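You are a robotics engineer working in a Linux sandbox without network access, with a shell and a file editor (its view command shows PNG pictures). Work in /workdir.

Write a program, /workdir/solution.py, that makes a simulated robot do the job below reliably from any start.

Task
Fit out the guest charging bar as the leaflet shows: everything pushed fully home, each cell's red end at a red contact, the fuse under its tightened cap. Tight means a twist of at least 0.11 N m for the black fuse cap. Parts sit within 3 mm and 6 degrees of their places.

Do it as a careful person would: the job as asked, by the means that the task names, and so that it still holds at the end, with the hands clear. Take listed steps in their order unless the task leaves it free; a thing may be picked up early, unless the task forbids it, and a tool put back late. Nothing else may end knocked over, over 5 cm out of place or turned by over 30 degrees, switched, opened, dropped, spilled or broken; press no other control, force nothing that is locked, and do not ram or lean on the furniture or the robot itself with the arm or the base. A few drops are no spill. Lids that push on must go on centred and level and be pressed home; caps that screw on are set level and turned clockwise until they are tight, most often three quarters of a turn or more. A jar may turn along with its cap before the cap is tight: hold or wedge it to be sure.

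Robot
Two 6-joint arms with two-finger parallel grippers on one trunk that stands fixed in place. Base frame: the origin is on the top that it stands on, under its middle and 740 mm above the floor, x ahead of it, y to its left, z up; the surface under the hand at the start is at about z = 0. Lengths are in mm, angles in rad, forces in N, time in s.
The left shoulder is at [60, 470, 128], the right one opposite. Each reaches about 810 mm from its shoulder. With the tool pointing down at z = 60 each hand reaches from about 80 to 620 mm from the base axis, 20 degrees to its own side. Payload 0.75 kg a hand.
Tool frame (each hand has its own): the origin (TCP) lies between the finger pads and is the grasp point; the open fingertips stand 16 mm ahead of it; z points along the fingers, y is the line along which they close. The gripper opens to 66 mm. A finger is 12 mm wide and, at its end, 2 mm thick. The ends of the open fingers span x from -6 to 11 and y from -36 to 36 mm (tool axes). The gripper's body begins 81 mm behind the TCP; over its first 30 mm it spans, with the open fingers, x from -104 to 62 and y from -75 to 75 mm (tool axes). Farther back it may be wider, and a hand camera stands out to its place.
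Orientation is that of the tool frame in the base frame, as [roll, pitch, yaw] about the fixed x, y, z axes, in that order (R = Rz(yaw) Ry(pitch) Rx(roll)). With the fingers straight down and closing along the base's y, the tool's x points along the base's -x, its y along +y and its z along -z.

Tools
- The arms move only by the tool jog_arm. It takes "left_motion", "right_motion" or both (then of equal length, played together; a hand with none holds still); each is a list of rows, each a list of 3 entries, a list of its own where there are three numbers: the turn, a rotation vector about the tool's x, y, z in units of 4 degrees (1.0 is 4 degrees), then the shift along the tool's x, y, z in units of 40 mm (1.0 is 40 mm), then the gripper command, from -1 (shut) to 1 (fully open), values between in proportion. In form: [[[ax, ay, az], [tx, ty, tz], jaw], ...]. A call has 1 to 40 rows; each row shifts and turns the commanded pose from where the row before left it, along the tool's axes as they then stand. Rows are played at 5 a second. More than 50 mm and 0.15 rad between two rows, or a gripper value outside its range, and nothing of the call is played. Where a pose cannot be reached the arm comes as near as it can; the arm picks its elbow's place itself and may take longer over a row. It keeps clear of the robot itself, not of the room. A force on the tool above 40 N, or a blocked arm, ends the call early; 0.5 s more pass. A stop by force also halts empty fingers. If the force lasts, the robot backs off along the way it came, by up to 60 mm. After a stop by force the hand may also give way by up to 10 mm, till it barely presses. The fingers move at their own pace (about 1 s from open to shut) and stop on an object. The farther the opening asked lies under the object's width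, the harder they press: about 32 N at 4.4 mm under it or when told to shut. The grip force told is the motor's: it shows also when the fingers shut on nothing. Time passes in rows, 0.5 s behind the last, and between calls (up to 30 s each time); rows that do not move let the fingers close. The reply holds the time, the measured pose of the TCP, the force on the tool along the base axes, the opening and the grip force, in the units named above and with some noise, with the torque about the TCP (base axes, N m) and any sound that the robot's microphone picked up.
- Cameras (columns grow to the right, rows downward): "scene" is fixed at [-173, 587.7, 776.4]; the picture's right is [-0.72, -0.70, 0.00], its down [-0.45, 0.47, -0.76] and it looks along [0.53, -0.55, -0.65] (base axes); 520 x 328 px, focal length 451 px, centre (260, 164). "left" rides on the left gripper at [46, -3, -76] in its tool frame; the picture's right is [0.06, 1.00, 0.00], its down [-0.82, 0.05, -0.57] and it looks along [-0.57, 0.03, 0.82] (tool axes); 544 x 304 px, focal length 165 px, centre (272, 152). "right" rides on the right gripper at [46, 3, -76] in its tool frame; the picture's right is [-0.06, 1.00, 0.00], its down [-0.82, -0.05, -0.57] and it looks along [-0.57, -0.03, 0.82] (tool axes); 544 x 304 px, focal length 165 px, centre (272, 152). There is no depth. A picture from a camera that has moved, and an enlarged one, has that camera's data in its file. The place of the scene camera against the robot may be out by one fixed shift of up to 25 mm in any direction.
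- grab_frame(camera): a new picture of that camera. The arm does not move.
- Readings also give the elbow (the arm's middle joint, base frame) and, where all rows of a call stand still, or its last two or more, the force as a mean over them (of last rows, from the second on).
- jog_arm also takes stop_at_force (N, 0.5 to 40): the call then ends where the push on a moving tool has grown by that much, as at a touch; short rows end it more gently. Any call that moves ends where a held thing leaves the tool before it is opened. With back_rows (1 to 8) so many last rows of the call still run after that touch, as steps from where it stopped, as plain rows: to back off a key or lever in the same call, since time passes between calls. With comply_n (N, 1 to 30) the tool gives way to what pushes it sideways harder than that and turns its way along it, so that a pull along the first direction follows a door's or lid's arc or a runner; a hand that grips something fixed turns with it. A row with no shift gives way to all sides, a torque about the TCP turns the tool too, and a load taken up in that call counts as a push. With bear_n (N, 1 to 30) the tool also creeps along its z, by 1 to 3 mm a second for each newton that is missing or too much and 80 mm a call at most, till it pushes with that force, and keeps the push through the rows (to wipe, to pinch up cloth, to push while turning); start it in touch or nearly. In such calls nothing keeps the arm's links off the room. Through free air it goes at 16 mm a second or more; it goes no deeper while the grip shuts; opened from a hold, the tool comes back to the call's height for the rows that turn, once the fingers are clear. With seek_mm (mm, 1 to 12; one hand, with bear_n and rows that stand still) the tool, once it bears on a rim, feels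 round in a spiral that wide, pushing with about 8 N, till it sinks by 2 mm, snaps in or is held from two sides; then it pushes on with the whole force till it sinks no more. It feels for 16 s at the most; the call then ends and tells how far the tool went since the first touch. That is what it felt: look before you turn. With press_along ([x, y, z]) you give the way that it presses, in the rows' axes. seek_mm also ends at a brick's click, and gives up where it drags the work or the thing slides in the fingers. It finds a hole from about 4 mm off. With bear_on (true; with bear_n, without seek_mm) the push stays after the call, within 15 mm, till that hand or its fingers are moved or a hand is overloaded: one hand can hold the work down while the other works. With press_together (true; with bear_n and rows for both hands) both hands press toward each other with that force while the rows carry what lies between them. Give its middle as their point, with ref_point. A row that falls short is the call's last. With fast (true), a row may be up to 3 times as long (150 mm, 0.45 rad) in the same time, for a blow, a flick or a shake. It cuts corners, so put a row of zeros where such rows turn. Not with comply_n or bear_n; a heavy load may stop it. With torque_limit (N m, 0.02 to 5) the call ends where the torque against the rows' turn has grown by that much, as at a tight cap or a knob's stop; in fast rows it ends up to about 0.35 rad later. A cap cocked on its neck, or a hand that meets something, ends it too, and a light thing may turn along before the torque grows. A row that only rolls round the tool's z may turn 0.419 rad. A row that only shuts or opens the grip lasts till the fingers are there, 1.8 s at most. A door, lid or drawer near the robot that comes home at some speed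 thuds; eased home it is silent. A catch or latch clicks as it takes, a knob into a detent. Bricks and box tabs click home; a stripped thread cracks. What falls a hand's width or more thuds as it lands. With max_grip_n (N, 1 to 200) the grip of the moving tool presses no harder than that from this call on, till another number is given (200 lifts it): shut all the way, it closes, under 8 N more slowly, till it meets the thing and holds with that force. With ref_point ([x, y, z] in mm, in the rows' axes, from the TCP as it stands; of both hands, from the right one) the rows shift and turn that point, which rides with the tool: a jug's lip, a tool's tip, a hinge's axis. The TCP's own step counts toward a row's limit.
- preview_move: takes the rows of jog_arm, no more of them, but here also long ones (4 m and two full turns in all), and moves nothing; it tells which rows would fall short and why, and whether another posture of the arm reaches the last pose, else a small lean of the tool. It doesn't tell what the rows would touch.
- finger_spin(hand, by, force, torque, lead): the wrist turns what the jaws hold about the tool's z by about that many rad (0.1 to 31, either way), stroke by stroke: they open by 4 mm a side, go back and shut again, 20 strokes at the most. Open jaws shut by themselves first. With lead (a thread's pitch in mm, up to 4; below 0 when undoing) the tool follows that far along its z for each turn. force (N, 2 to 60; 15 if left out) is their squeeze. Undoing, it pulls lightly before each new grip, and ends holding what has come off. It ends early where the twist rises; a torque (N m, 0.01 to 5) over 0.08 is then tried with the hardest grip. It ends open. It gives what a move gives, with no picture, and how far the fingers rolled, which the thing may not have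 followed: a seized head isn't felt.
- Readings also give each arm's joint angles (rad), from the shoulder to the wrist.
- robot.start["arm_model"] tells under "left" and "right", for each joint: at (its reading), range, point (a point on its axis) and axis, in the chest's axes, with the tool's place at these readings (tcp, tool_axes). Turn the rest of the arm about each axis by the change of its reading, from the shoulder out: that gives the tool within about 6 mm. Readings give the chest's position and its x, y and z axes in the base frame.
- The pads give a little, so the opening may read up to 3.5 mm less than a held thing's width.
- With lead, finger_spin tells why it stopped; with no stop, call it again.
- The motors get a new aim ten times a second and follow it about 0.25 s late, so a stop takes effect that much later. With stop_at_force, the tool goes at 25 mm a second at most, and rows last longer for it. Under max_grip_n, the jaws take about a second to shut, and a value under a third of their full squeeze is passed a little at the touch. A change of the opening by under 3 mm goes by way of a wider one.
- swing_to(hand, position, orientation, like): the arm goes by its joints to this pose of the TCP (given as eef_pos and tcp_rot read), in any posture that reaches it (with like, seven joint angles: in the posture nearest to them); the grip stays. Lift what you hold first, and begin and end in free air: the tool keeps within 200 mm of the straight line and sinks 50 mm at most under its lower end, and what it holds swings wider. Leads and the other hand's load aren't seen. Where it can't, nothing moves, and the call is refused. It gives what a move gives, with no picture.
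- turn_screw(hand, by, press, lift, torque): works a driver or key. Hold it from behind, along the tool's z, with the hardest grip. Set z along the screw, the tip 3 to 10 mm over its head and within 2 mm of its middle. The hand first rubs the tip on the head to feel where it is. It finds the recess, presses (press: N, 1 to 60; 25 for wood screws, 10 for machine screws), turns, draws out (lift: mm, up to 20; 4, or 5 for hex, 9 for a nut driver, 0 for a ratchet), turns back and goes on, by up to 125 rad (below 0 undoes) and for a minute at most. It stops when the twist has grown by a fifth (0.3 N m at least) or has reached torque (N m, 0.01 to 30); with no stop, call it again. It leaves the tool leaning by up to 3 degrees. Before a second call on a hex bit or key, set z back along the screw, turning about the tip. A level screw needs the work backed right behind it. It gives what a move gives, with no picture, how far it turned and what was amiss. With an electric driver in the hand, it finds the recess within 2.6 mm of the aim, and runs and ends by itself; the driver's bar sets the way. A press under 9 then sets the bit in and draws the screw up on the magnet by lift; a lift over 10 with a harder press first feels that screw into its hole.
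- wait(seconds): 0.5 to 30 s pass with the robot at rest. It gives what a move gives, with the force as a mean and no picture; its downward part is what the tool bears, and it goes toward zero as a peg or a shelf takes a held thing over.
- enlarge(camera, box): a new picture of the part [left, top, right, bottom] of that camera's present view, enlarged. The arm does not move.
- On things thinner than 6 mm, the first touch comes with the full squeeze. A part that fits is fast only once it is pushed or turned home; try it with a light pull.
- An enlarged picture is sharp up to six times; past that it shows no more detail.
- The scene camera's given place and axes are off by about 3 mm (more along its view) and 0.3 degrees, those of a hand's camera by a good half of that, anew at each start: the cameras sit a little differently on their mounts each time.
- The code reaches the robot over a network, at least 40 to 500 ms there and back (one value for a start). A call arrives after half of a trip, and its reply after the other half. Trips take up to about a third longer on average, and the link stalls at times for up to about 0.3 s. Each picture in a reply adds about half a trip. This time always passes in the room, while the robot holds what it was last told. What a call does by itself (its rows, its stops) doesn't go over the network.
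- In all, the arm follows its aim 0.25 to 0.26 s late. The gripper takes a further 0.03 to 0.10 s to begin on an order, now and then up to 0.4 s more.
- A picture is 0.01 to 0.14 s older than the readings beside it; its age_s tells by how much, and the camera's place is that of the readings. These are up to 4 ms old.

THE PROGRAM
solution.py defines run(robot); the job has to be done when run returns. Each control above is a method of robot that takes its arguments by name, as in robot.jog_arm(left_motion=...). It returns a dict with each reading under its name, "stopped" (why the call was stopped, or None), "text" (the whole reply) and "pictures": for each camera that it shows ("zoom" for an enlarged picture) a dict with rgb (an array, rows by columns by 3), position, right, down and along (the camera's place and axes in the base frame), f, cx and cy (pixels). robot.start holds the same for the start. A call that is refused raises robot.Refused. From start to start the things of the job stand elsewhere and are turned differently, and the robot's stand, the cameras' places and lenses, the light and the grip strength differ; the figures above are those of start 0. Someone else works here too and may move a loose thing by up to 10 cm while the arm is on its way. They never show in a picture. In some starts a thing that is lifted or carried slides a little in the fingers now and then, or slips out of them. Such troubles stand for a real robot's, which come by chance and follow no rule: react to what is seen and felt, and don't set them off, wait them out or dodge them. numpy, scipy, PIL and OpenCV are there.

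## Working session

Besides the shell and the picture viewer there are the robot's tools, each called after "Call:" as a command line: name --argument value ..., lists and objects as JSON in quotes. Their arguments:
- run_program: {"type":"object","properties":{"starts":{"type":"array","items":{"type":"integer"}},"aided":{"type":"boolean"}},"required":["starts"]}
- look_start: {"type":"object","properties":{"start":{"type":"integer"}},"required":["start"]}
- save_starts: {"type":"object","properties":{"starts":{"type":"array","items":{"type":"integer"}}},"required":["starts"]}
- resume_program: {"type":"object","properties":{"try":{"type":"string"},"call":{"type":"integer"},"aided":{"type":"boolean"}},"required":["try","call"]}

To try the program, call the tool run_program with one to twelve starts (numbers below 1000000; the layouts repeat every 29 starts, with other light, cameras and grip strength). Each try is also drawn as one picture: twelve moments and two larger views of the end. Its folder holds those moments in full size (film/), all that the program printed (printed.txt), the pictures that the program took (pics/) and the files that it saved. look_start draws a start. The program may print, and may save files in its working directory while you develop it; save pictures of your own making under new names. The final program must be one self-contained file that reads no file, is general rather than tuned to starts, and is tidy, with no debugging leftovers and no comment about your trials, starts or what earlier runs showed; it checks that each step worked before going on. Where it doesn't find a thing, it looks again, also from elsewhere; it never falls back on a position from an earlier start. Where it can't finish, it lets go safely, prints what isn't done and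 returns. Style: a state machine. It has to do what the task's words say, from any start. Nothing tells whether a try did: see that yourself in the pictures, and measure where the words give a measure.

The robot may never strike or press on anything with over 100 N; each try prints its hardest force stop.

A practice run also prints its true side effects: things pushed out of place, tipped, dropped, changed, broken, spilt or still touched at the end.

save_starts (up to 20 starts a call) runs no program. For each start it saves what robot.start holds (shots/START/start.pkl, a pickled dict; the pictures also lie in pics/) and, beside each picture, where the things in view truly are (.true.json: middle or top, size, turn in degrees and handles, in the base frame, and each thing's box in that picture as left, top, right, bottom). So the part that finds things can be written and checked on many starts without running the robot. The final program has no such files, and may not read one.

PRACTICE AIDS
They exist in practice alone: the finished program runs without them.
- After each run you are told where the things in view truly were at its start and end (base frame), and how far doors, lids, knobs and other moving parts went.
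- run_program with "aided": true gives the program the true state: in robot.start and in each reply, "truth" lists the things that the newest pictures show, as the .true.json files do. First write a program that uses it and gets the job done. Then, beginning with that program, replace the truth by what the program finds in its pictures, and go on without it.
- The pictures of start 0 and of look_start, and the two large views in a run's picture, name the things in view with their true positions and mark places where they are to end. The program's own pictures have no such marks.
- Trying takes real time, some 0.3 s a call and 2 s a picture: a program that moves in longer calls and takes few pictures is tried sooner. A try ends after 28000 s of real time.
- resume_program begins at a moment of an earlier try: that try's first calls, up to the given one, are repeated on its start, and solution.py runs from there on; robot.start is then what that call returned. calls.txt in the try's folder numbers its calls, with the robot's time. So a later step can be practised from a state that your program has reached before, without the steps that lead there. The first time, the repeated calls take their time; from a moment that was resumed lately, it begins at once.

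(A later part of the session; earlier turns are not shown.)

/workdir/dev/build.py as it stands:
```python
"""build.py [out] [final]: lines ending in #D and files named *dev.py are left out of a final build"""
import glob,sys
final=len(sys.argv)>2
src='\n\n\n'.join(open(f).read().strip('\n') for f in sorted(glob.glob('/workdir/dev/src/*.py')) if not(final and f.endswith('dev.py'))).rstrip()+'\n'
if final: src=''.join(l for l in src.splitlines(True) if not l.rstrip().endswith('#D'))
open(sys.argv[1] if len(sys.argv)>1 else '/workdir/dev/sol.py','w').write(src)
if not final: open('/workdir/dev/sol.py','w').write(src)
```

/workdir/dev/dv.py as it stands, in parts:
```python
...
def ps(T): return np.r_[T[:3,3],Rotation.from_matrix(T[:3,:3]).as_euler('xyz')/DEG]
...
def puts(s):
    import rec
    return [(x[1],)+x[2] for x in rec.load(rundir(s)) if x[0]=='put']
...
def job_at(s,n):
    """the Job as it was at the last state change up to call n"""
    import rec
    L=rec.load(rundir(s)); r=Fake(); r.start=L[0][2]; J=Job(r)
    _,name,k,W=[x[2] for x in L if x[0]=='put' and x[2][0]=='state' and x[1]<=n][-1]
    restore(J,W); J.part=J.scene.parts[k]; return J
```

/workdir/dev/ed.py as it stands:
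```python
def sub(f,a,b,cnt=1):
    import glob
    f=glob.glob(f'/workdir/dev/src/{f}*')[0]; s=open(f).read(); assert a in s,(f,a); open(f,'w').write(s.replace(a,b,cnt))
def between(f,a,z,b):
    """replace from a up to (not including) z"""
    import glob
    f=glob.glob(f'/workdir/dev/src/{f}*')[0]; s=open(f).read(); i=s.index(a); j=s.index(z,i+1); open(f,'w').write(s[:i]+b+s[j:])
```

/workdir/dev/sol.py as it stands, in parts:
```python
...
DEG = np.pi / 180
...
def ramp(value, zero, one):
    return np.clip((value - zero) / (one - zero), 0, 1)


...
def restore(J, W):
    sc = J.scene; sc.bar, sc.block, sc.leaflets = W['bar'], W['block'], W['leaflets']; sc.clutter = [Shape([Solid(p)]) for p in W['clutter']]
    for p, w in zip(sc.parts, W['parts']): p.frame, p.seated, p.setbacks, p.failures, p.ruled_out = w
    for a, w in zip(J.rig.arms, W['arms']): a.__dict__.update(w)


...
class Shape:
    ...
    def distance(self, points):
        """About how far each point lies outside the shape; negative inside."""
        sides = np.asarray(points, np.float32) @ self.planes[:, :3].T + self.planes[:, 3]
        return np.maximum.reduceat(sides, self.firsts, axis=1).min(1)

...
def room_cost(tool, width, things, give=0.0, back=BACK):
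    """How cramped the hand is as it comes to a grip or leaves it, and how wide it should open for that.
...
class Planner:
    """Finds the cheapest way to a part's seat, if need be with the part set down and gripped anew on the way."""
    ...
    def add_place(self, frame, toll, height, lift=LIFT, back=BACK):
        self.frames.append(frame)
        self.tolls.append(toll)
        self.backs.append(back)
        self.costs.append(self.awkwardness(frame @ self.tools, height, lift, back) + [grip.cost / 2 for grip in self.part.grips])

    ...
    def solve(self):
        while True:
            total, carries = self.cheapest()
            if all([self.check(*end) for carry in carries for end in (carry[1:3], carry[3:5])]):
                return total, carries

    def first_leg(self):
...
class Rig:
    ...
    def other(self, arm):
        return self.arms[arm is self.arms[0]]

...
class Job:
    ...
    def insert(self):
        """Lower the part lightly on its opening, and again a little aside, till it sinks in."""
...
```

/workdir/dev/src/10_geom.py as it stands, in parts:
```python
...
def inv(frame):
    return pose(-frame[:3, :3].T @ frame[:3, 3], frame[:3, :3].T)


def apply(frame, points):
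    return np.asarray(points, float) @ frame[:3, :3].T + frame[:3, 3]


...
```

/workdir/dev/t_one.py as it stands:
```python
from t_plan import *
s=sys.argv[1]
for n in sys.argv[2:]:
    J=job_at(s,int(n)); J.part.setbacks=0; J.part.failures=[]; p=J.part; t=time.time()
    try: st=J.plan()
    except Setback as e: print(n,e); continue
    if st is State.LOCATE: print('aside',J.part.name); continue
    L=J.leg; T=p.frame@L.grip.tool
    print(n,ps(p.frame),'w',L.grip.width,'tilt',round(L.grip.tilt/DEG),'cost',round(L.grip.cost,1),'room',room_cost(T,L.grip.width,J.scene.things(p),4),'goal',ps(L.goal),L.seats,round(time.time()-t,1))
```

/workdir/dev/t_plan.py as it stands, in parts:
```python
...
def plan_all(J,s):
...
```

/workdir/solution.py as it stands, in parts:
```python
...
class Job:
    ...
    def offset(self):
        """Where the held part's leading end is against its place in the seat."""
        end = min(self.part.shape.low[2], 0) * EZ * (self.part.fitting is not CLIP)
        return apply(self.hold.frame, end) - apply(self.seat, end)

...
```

```bash
cd /workdir/dev; python3 - <<'E'
import sys; sys.path.insert(0,'/workdir/dev')
from ed import sub
sub('70','sum(4 * ramp(each, 11, 3) for each in gaps)','sum(9 * ramp(each, 11, 2) ** 2 for each in gaps)')
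E
python3 build.py; cat > t_tmp.py <<'E'
from dv import *
for s,n in (('029_start342',498),('027_start232',492)):
    J=job_at(s,n); p=J.part; p.failures=[]
    P=Planner(p,J.scene,J.rig.arms); L=P.first_leg(); fan=J.scene.parts[10]; tot,C=P.solve(); print(s,tot)
    for side,a,i,b,j in C: print('  ',side,p.grips[i].width,round(p.grips[i].tilt/DEG),ps(P.frames[a]).round(),P.costs[a][side,i].round(1),ps(P.frames[b]).round(),P.costs[b][side,j].round(1))
E
python3 t_tmp.py; awk '/== LOCATE yellow/{f=1} f' ../runs/027_start227/log.txt | cut -c1-170 | grep -v "near\|base\|slid\|==\|miss\|offset"
```

```text
029_start342 15.428531533724092
   1 28 -40 [346. -79.  37.  69. -75.  74.] 1.2 [229. 144.  80.   0.   0.  90.] 14.2
027_start232 2.1545613361579283
   1 28 30 [ 290. -134.   11.    0.    0.  141.] 0.6 [230. 143.  80.   0.   0.  90.] 1.5
[452 914s] located [466.8 39.4 12.6 70.7 -75.6 29.6] [0.76 0.76 0.76] 1.00 moved [ 0.6 -1.1 -0.4 8.2 -51.8 2. ]
[452 914s] leg left w 59 tilt -90.00 tool [464.5 19.5 25. 178.1 -16.9 1.8] goal [139. 74.2 11. 70.7 -75.6 -87.7] False
[467 956s] in hand [-0.5 0.1 1.7 -0.5 -0.1 -0.4] 0.67 167.71
[475 970s] located [140.1 71.7 11.9 72.2 -74.7 -88.5] [0.73 0.73 0.73] 1.00 moved [ 0.6 -1.2 0.1 1.1 -0.1 0.1]
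[475 970s] leg left w 12 tilt 100.00 tool [ 130.2 71. 25.6 -165. 14.3 -13.1] goal [133.9 264.3 11. 72.2 -74.7 -28.2] False
[489 1005s] in hand [-0.2 0. 0.9 0.8 -0.2 -0. ] 0.69 122.76
[497 1018s] located [132. 265.1 13.1 -74. 74.7 150.1] [0.79 0.79 0.79] 1.00 moved [ 0.3 1.4 2.2 1. -0.2 0.1]
[497 1018s] leg left w 28 tilt 50.00 tool [ 101.8 232.9 22.7 -162.1 -34.4 33.3] goal [231.8 145.6 80. 0. 0. -90.1] True
[509 1043s] in hand [-12.7 0.4 12.7 -0.6 -9. 0.6] 0.38 108.24
[509 1043s] room 25.00 leeway 0.40 support 0.38
[511 1046s] in hand [-0.1 -0.1 0.1 0.1 0. 0. ] 0.39 117.03
[515 1053s] STOPPED stopped in row 6 (left hand): the held thing left the tool; the commanded pose is now the measured one
[515 1053s] SETBACK it slipped out of the fingers
[521 1064s] located [270.6 139.7 61.4 57.9 -62.6 -23.3] [0.06 0. 0.29] 1.00 moved [ 39.4 -7.1 -18.3 78.2 -19.9 -63.9]
[521 1064s] leg left w 12 tilt -90.00 tool [ 270.6 133. 74.7 156.3 -14.1 -142.4] goal [131.2 266. 10.1 57.9 -62.6 -7.2] False
[524 1077s] SETBACK it is no longer there
[528 1081s] located [282.9 137.5 49.1 -64.5 74.5 159.4] [0.1 0.73 0.73] 1.00 moved [ 12.3 -2.1 -12.3 -2.2 -12. 8.8]
[528 1081s] leg left w 12 tilt 100.00 tool [ 278.8 129. 63.1 -165.5 16.3 47.2] goal [134. 264.1 10.4 -64.5 74.5 158.7] False
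[542 1110s] in hand [-0.8 0. 1.7 0.4 1.9 -0.2] 0.72 107.33
[550 1124s] located [135.5 265.3 12.7 -74.4 74.7 149.3] [0.79 0.79 0.79] 1.00 moved [ 0.6 1.9 2.3 2.4 -1.5 0. ]
[550 1124s] leg left w 28 tilt 50.00 tool [ 105.1 233.4 22.3 -162.1 -34.5 32.8] goal [231.8 145.6 80. 0. 0. -90.1] True
[563 1149s] in hand [-0.6 0.2 0.7 0.2 -0. 0.5] 0.41 134.14
[563 1149s] room 25.00 leeway 0.33 support 0.41
[565 1152s] in hand [-0.1 0.1 0.3 -0. -0. 0.2] 0.43 136.03
[567 1156s] peck [0. 0.] [-0.33 0.33 11.36] [ 0.92 -1.96 9.75] out [-7.4, 2.2, 11.4]
[569 1157s] in hand [-0. -0.2 -0. -0.2 -0. -0.5] 0.41 128.73
[571 1161s] peck [ 0.19 -0.38] [ 0.1 -0.8 12.05] [ 1.36 -2.61 9.51] out [-0.6, 2.3, 14.9]
[573 1162s] in hand [-0.1 0. -0.1 -0.4 -0.1 -0.3] 0.44 130.75
[577 1169s] peck [0.19 0.57] [ 0.25 -0.43 10.7 ] [ 1.72 -2.76 9.6 ] out [-1.0, 1.5, 15.4]
[579 1170s] in hand [-0.1 0.1 -0.1 -0.6 -0. -0.4] 0.41 130.02
[583 1176s] peck [0. 0.76] [ 1.08 1.44 11.83] [-0.03 -2.67 8.41] out [-2.0, 2.6, 12.7]
[585 1178s] in hand [ 0.2 -0.5 -1. -0.7 0.1 -1.4] 0.40 132.19
[587 1182s] peck [-0.76 -0.38] [-0.79 -0.03 11.84] [-1.01 -2.86 8.79] out [-2.1, 2.5, 12.7]
[589 1183s] in hand [-0.1 0.2 -0.3 -1.1 0.1 -0.6] 0.44 132.99
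[593 1189s] peck [0.76 0.19] [ 1.04 -0.2 12.23] [ 1.44 -2.41 9.61] out [-4.9, 4.9, 13.3]
[595 1191s] in hand [-0.3 -0.1 -0. -0.9 -0. -1. ] 0.45 139.05
[599 1197s] peck [-0.38 1.14] [-1.18 0.81 10.85] [-1.39 -3.12 8.62] out [-1.0, 0.0, 13.9]
[601 1198s] in hand [ 0. -0.3 -0.4 0.6 0.1 -0. ] 0.44 139.84
[605 1204s] peck [-0.38 -1.14] [-0.85 -2.27 12.82] [-0.08 -4.79 9.41] out [-0.1, 1.2, 16.1]
[607 1206s] in hand [ 0.3 0.1 -0.7 -0.1 0. 0.1] 0.44 141.90
[611 1212s] peck [0.19 1.33] [-0.06 1.39 11.8 ] [ 1.06 -1.73 9. ] out [-2.0, 4.1, 13.7]
[613 1214s] in hand [ 3. 0.3 -4.7 -1.4 9.6 -0.4] 0.48 141.36
[617 1222s] peck [ 0. -1.14] [ 0.49 -1.74 10.3 ] [ 0.16 -3.99 7.85] out [-0.8, -0.3, 11.4]
[619 1223s] in hand [-0.2 -0.4 0.3 0.1 -0. -0.7] 0.48 139.95
[623 1230s] peck [0.95 0.38] [ 1.3 0.17 10.99] [ 2.24 -2.42 8.91] out [-1.3, 2.1, 13.8]
[625 1231s] in hand [ 0. -0.1 -0.2 0.1 0. -0.2] 0.46 138.47
[629 1237s] peck [-0.95 -0.57] [ 0.02 -0.17 11.45] [-0.34 -2.41 8.63] out [-0.4, 0.5, 14.3]
[631 1239s] in hand [-0.2 0.5 0. -0.3 -0. 0.7] 0.46 137.42
[635 1245s] peck [-0.95 0.57] [-0.36 0.97 10.99] [-0.97 -2.06 8.07] out [0.5, -0.4, 12.5]
[637 1247s] in hand [ 0. -0. -0.4 -0.1 0.1 -0.1] 0.48 139.05
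[639 1250s] peck [ 1.14 -0.76] [ 1.12 -1.17 11.58] [ 2.79 -3.87 9.05] out [-2.0, 2.4, 13.9]
[639 1250s] SETBACK it does not go in
[642 1257s] in hand [ 1.3 0.1 -3. -0.2 7.3 0.1] 0.48 153.89
[650 1270s] located [ 144.7 178.2 9.6 80.7 14.1 -108.1] [0.13 0.8 0.8 ] 1.00 moved [ 8.2 10.3 0.5 -67.9 -5.7 15.3]
[650 1270s] leg left w 20 tilt 60.00 tool [ 127.6 180.5 22. -164.9 -20. -23.3] goal [231.8 145.6 80. 0. 0. 89.9] True
[664 1299s] in hand [ 0.2 -0. 2.9 0.2 0. -0.4] 0.68 142.21
[664 1299s] room 4.89 leeway 0.58 support 0.68
[666 1302s] in hand [-0. -0. -0. -0.1 0. -0.1] 0.63 131.80
[668 1306s] peck [0. 0.] [-0.19 -0.13 12.45] [ 2.61 -0.22 6.6 ] IN [-0.7, 0.7, 10.1]
[669 1306s] in hand [ 0.3 -0. -0.3 -0. 0. -0. ] 0.64 113.54
[670 1308s] HEARD snap
[670 1308s] press 8 [1.44 0.81 0.81] [-0.2 0.4 0.2] [4.3, -2.2, 12.9]
[671 1309s] press 13 [ 0.63 -0.1 -0.62] [-0.3 1. 0. ] [-2.9, 4.9, 21.5]
[672 1310s] eased [ 0.67 -0.07 -0.51] [0.5, 1.5, 0.8]
[675 1314s] check yellow night light [-0.2 -0.3 0.4 0.3 -0.9 1.6] 0.64 154.00 1.00 of 2.00
[677 1317s] check black USB charger [ 0.6 -0.4 -0.5 1.1 -0.6 -0.2] 0.86 123.35 1.00 of 2.00
[677 1317s] check white USB charger [ 0.1 -0.2 0.3 0.8 -0.1 0.2] 0.54 121.74 1.00 of 2.00
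[677 1317s] check teal mini fan [ 0.9 -1.4 -0.7 1.2 0.4 1.5] 0.66 186.54 0.80 of 2.00
[677 1317s] check yellow night light [ 0.4 -0.5 0.3 0.4 0.7 0.5] 0.73 138.65 1.00 of 2.00
[679 1321s] check silver battery charger [ 0.2 -0.1 -0.3 -0.1 0.5 -0.2] 0.55 393.73 0.91 of 2.00
[679 1321s] check purple cell [ 0.4 -0.2 -0.4 -0.9 0. -0.9] 0.69 117.00 0.92 of 2.00
[679 1321s] check purple cell [-0.4 0.2 1. -0. 0. -0. ] 0.63 119.17 0.72 of 2.00
[679 1321s] check red travel adaptor [ 1.1 0. -1.8 0.1 1. 0.1] 0.65 103.65 1.00 of 2.00
[679 1321s] check blue flat-pin charger [-0.8 -0.3 1.3 0.2 1.2 -0.4] 0.75 186.18 0.86 of 2.00
[682 1331s] check fuse cap [-0.3 0.4 0.1 -0.1 -1.1 0. ] 0.55 136.43 1.00 of 2.00
[682 1331s] check green blanking plug [ 0.8 -0.1 -1.8 0.8 1.9 0.5] 0.74 163.12 1.00 of 2.00
```

```bash
cd /workdir/dev; python3 - <<'E'
import sys; sys.path.insert(0,'/workdir/dev')
from ed import sub, between
between('70','        gaps = [other','    def add_place(','''        near = min((other.shape.distance(apply(inv(other.frame) @ tool, hand)).min() for other in self.frail), default=np.inf)
        return room_cost(tool, width, self.things, give, back)[0] + 3 * ramp(near, 11, 4) ** 2 if near > 4 - give else np.inf

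''')
E
python3 build.py; grep -n "def ramp" -A4 src/10_geom.py; python3 t_one.py 029_start342 498; cat > t_tmp.py <<'E'
from t_plan import *
J=job_at('029_start342',498); J.part.failures=[]; plan_all(J,'342')
J=job_at('029_start303',357); 
L=[x for x in puts('029_start303') if x[1]=='state' and x[0]==358 and x[2]=='PLAN'][0]; restore(J,L[4]); plan_all(J,'303')
E
python3 t_tmp.py; (S=$(cd ../runs; ls -d 025_* 027_* 028_*); echo $S | xargs -n 9 -P 2 python3 t_plan.py | sed 's/ [0-9]*s$//' | sort > /tmp/new.txt; diff /tmp/old.txt /tmp/new.txt)
```

```text
98:def ramp(value, zero, one):
99-    return np.clip((value - zero) / (one - zero), 0, 1)
100-
101-
102-def sphere_points(count):
498 [346.38 -78.62  37.05  68.86 -75.27  73.63] w 12 tilt 100 cost 0.2 room (np.float64(0.0), 28) goal [ 138.31  -80.     20.04 -180.    -80.    180.  ] False 0.5
342: |yell V0.2w12t100c0.0 w12t-90c0.0 w28t60c0.2 1s
303: |whit w40t-180c1.1 w38t-50c0.0 1s
```

```bash
cd /workdir/dev; python3 build.py /workdir/solution.py; echo "029_start303 358" > resume.txt; sed -n 355,361p ../runs/029_start303/calls.txt | cut -c1-120; awk '/== LOCATE green/{f=1} /LOCATE silver/{f=0} f' ../runs/029_start313/log.txt | grep -B6 -A2 "limit" | cut -c1-160; grep -B6 -A3 "passed its limit" ../runs/029_start353/log.txt ../runs/029_start313/log.txt -h | cut -c1-160
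```

```text
355 728.9 s jog_arm
356 729.1 s enlarge
357 734.9 s jog_arm
358 735.0 s enlarge
359 743.0 s jog_arm
360 743.2 s enlarge
361 749.6 s jog_arm
[161 378s] offset [ 0.99 0.32 27.01] [ 0.5 -0.1 0.3]
[164 382s] peck [0. 0.] [ 0.32 0.48 21.31] [-0.47 0.44 14.22] IN [-4.5, 1.6, 12.9]
[164 382s] == PRESS green blanking plug cpu 54
[165 385s] press 8 [-0.53 0.91 6.61] [ 1.2 -0. 0.4] [-2.1, 2.0, 18.2]
[166 386s] HEARD snap
[166 386s] press 16 [-1.86 0.97 -0.67] [1.5 1. 1.2] [-2.9, -0.7, 28.4]
[167 388s] STOPPED stopped in row 4 (right hand): the force on the tool passed its limit at 46 N (the readings are from after the stop); the commanded pose is n
[167 388s] press 18.00 [-2.11 1.04 -1.54] [1.3 1.4 2. ] [-3.2, -3.6, 4.2]
[168 389s] eased [-2.44 1.19 -1.69] [-2.2, -3.8, 31.8]
[204 444s] peck [0. 0.] [ 1.33 -0.45 21.39] [-0.95 -0.65 13.72] IN [0.6, -1.8, 4.8]
[204 444s] == PRESS silver battery charger cpu 66
[205 446s] press 8 [-1.02 -0.71 6.52] [-0.5 -0.1 -0.1] [5.2, -10.0, 8.7]
[206 448s] press 16 [-0.95 -0.67 3.55] [-0.7 0.1 -0. ] [10.5, -19.3, 16.7]
[207 449s] press 23 [-1.06 0.06 1.45] [-0.8 0. 0. ] [15.1, -27.4, 22.2]
[208 451s] HEARD snap
[208 451s] STOPPED stopped in row 4 (left hand): the force on the tool passed its limit at 40 N (the readings are from after the stop); the commanded pose is no
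[208 451s] press 29 [-0.73 0.67 -0.55] [-0.8 0. 0. ] [-0.4, -0.1, -3.6]
[209 452s] press 18.00 [-0.86 0.62 -0.53] [-0.9 0.1 -0.1] [13.8, -27.5, 14.4]
[210 453s] eased [-0.76 0.62 -0.63] [9.5, -20.0, 2.3]
--
[161 378s] offset [ 0.99 0.32 27.01] [ 0.5 -0.1 0.3]
[164 382s] peck [0. 0.] [ 0.32 0.48 21.31] [-0.47 0.44 14.22] IN [-4.5, 1.6, 12.9]
[164 382s] == PRESS green blanking plug cpu 54
[165 385s] press 8 [-0.53 0.91 6.61] [ 1.2 -0. 0.4] [-2.1, 2.0, 18.2]
[166 386s] HEARD snap
[166 386s] press 16 [-1.86 0.97 -0.67] [1.5 1. 1.2] [-2.9, -0.7, 28.4]
[167 388s] STOPPED stopped in row 4 (right hand): the force on the tool passed its limit at 46 N (the readings are from after the stop); the commanded pose is n
[167 388s] press 18.00 [-2.11 1.04 -1.54] [1.3 1.4 2. ] [-3.2, -3.6, 4.2]
[168 389s] eased [-2.44 1.19 -1.69] [-2.2, -3.8, 31.8]
[168 389s] == RELEASE green blanking plug cpu 55
```

Call:
resume_program --try "029_start303" --call 358

```text
start 303: the program ran to its end; ended at 1050 s after 176 calls; force stops 0; side effects: none; picture: runs/030_start303/film.png
truly, at the start (base frame, mm): ceramic fuse middle [428.0, -295.0, 20.0], turned 89.0 degrees; white usb charger middle [574.0, 153.0, 13.0], turned -48.0 degrees; black usb charger middle [346.0, -13.0, 27.0], turned 90.0 degrees; red travel adaptor middle [402.0, 175.0, 24.0], turned 98.0 degrees; silver battery charger middle [399.0, -140.0, 34.0], turned 89.0 degrees; green blanking plug middle [572.0, -395.0, 19.0], turned 108.0 degrees; yellow night light middle [469.0, 64.0, 45.0], turned 89.0 degrees; teal mini fan middle [469.0, -16.0, 55.0], turned 89.0 degrees; blue flat-pin charger middle [488.0, -361.0, 14.0], turned 166.0 degrees; purple cell middle [440.0, -235.0, 35.0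], turned -91.0 degrees; purple cell middle [478.0, -236.0, 35.0], turned 89.0 degrees; black fuse cap middle [219.0, -290.0, 13.0], turned -144.0 degrees; plug block middle [430.0, -90.0, 18.0], turned -91.0 degrees; thumb screw middle [362.0, 263.0, 19.0], turned 90.0 degrees; thumb screw middle [318.0, 263.0, 19.0], turned 90.0 degrees; small parts block middle [330.0, 295.0, 10.0], turned -90.0 degrees
truly, at the end (base frame, mm): ceramic fuse middle [280.0, -322.0, 45.0], turned -108.0 degrees; white usb charger middle [280.0, 94.0, 51.0], turned -90.0 degrees; black usb charger middle [280.0, 6.0, 51.0], turned -90.0 degrees; red travel adaptor middle [280.0, -82.0, 45.0], turned -90.0 degrees; silver battery charger middle [280.0, -170.0, 50.0], turned 90.0 degrees; green blanking plug middle [280.0, -258.0, 40.0], turned 90.0 degrees; yellow night light middle [280.0, 94.0, 101.0], turned 88.0 degrees; teal mini fan middle [281.0, 5.0, 111.0], turned 91.0 degrees; blue flat-pin charger middle [280.0, -82.0, 75.0], turned -88.0 degrees; purple cell middle [267.0, -170.0, 73.0], turned 90.0 degrees; purple cell middle [292.0, -170.0, 73.0], turned 90.0 degrees; black fuse cap middle [280.0, -322.0, 53.0], turned 115.0 degrees; battery case middle [295.0, 530.0, 11.0], turned -90.0 degrees; blue disc middle [290.0, -520.0, 16.0], turned -70.0 degrees; circuit board middle [316.0, 309.0, 24.0], turned -90.0 degrees; orange case lid middle [420.0, 530.0, 9.0], turned -90.0 degrees
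The bar is fitted out.
```

```bash
cd /workdir/dev; python3 - <<'E'
import sys; sys.path.insert(0,'/workdir/dev')
from ed import sub, between
sub('80','(self.offset[2] > -1 or','(self.offset[2] > -0.4 or')
E
python3 build.py;  python3 build.py /workdir/solution.py; echo "029_start342 498" > resume.txt
```

```text
(no output)
```

Call:
resume_program --try "029_start342" --call 498

```text
start 342: the program ran to its end; ended at 1249 s after 83 calls; force stops 0; side effects: none; picture: runs/031_start342/film.png
truly, at the start (base frame, mm): white usb charger middle [272.0, 226.0, 13.0], turned 69.0 degrees; black usb charger middle [433.0, 253.0, 13.0], turned -77.0 degrees; red travel adaptor middle [348.0, 0.0, 29.0], turned 90.0 degrees; silver battery charger middle [348.0, -90.0, 34.0], turned 90.0 degrees; green blanking plug middle [294.0, -185.0, 14.0], turned 93.0 degrees; yellow night light middle [292.0, -122.0, 11.0], turned -167.0 degrees; teal mini fan middle [416.0, 35.0, 55.0], turned 90.0 degrees; blue flat-pin charger middle [465.0, 90.0, 17.0], turned 90.0 degrees; purple cell middle [389.0, -185.0, 35.0], turned -90.0 degrees; purple cell middle [427.0, -185.0, 35.0], turned 90.0 degrees; black fuse cap middle [162.0, -311.0, 13.0], turned 35.0 degrees; power bank leaflet middle [574.0, 580.0, 133.0], turned -90.0 degrees; yellow fuse middle [316.0, 359.0, 23.0], turned -90.0 degrees; orange case lid middle [370.0, 580.0, 9.0], turned -90.0 degrees; circuit board middle [266.0, 359.0, 24.0], turned -90.0 degrees; thumb screw middle [312.0, 313.0, 19.0], turned 90.0 degrees
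truly, at the end (base frame, mm): white usb charger middle [230.0, 144.0, 51.0], turned -90.0 degrees; black usb charger middle [230.0, 56.0, 51.0], turned 90.0 degrees; red travel adaptor middle [230.0, -32.0, 45.0], turned 90.0 degrees; silver battery charger middle [230.0, -120.0, 50.0], turned 90.0 degrees; green blanking plug middle [230.0, -208.0, 40.0], turned -90.0 degrees; yellow night light middle [230.0, 143.0, 101.0], turned 91.0 degrees; teal mini fan middle [230.0, 56.0, 111.0], turned 91.0 degrees; blue flat-pin charger middle [230.0, -32.0, 75.0], turned 89.0 degrees; purple cell middle [242.0, -120.0, 73.0], turned 90.0 degrees; purple cell middle [218.0, -120.0, 73.0], turned 89.0 degrees; black fuse cap middle [230.0, -272.0, 53.0], turned 132.0 degrees; blue disc middle [240.0, -470.0, 16.0], turned -70.0 degrees; yellow fuse middle [316.0, 359.0, 23.0], turned -90.0 degrees; small parts block middle [280.0, 345.0, 10.0], turned -90.0 degrees; yellow disc middle [370.0, -470.0, 13.0], turned -70.0 degrees; thumb screw middle [268.0, 313.0, 19.0], turned 90.0 degrees
The bar is fitted out.
```

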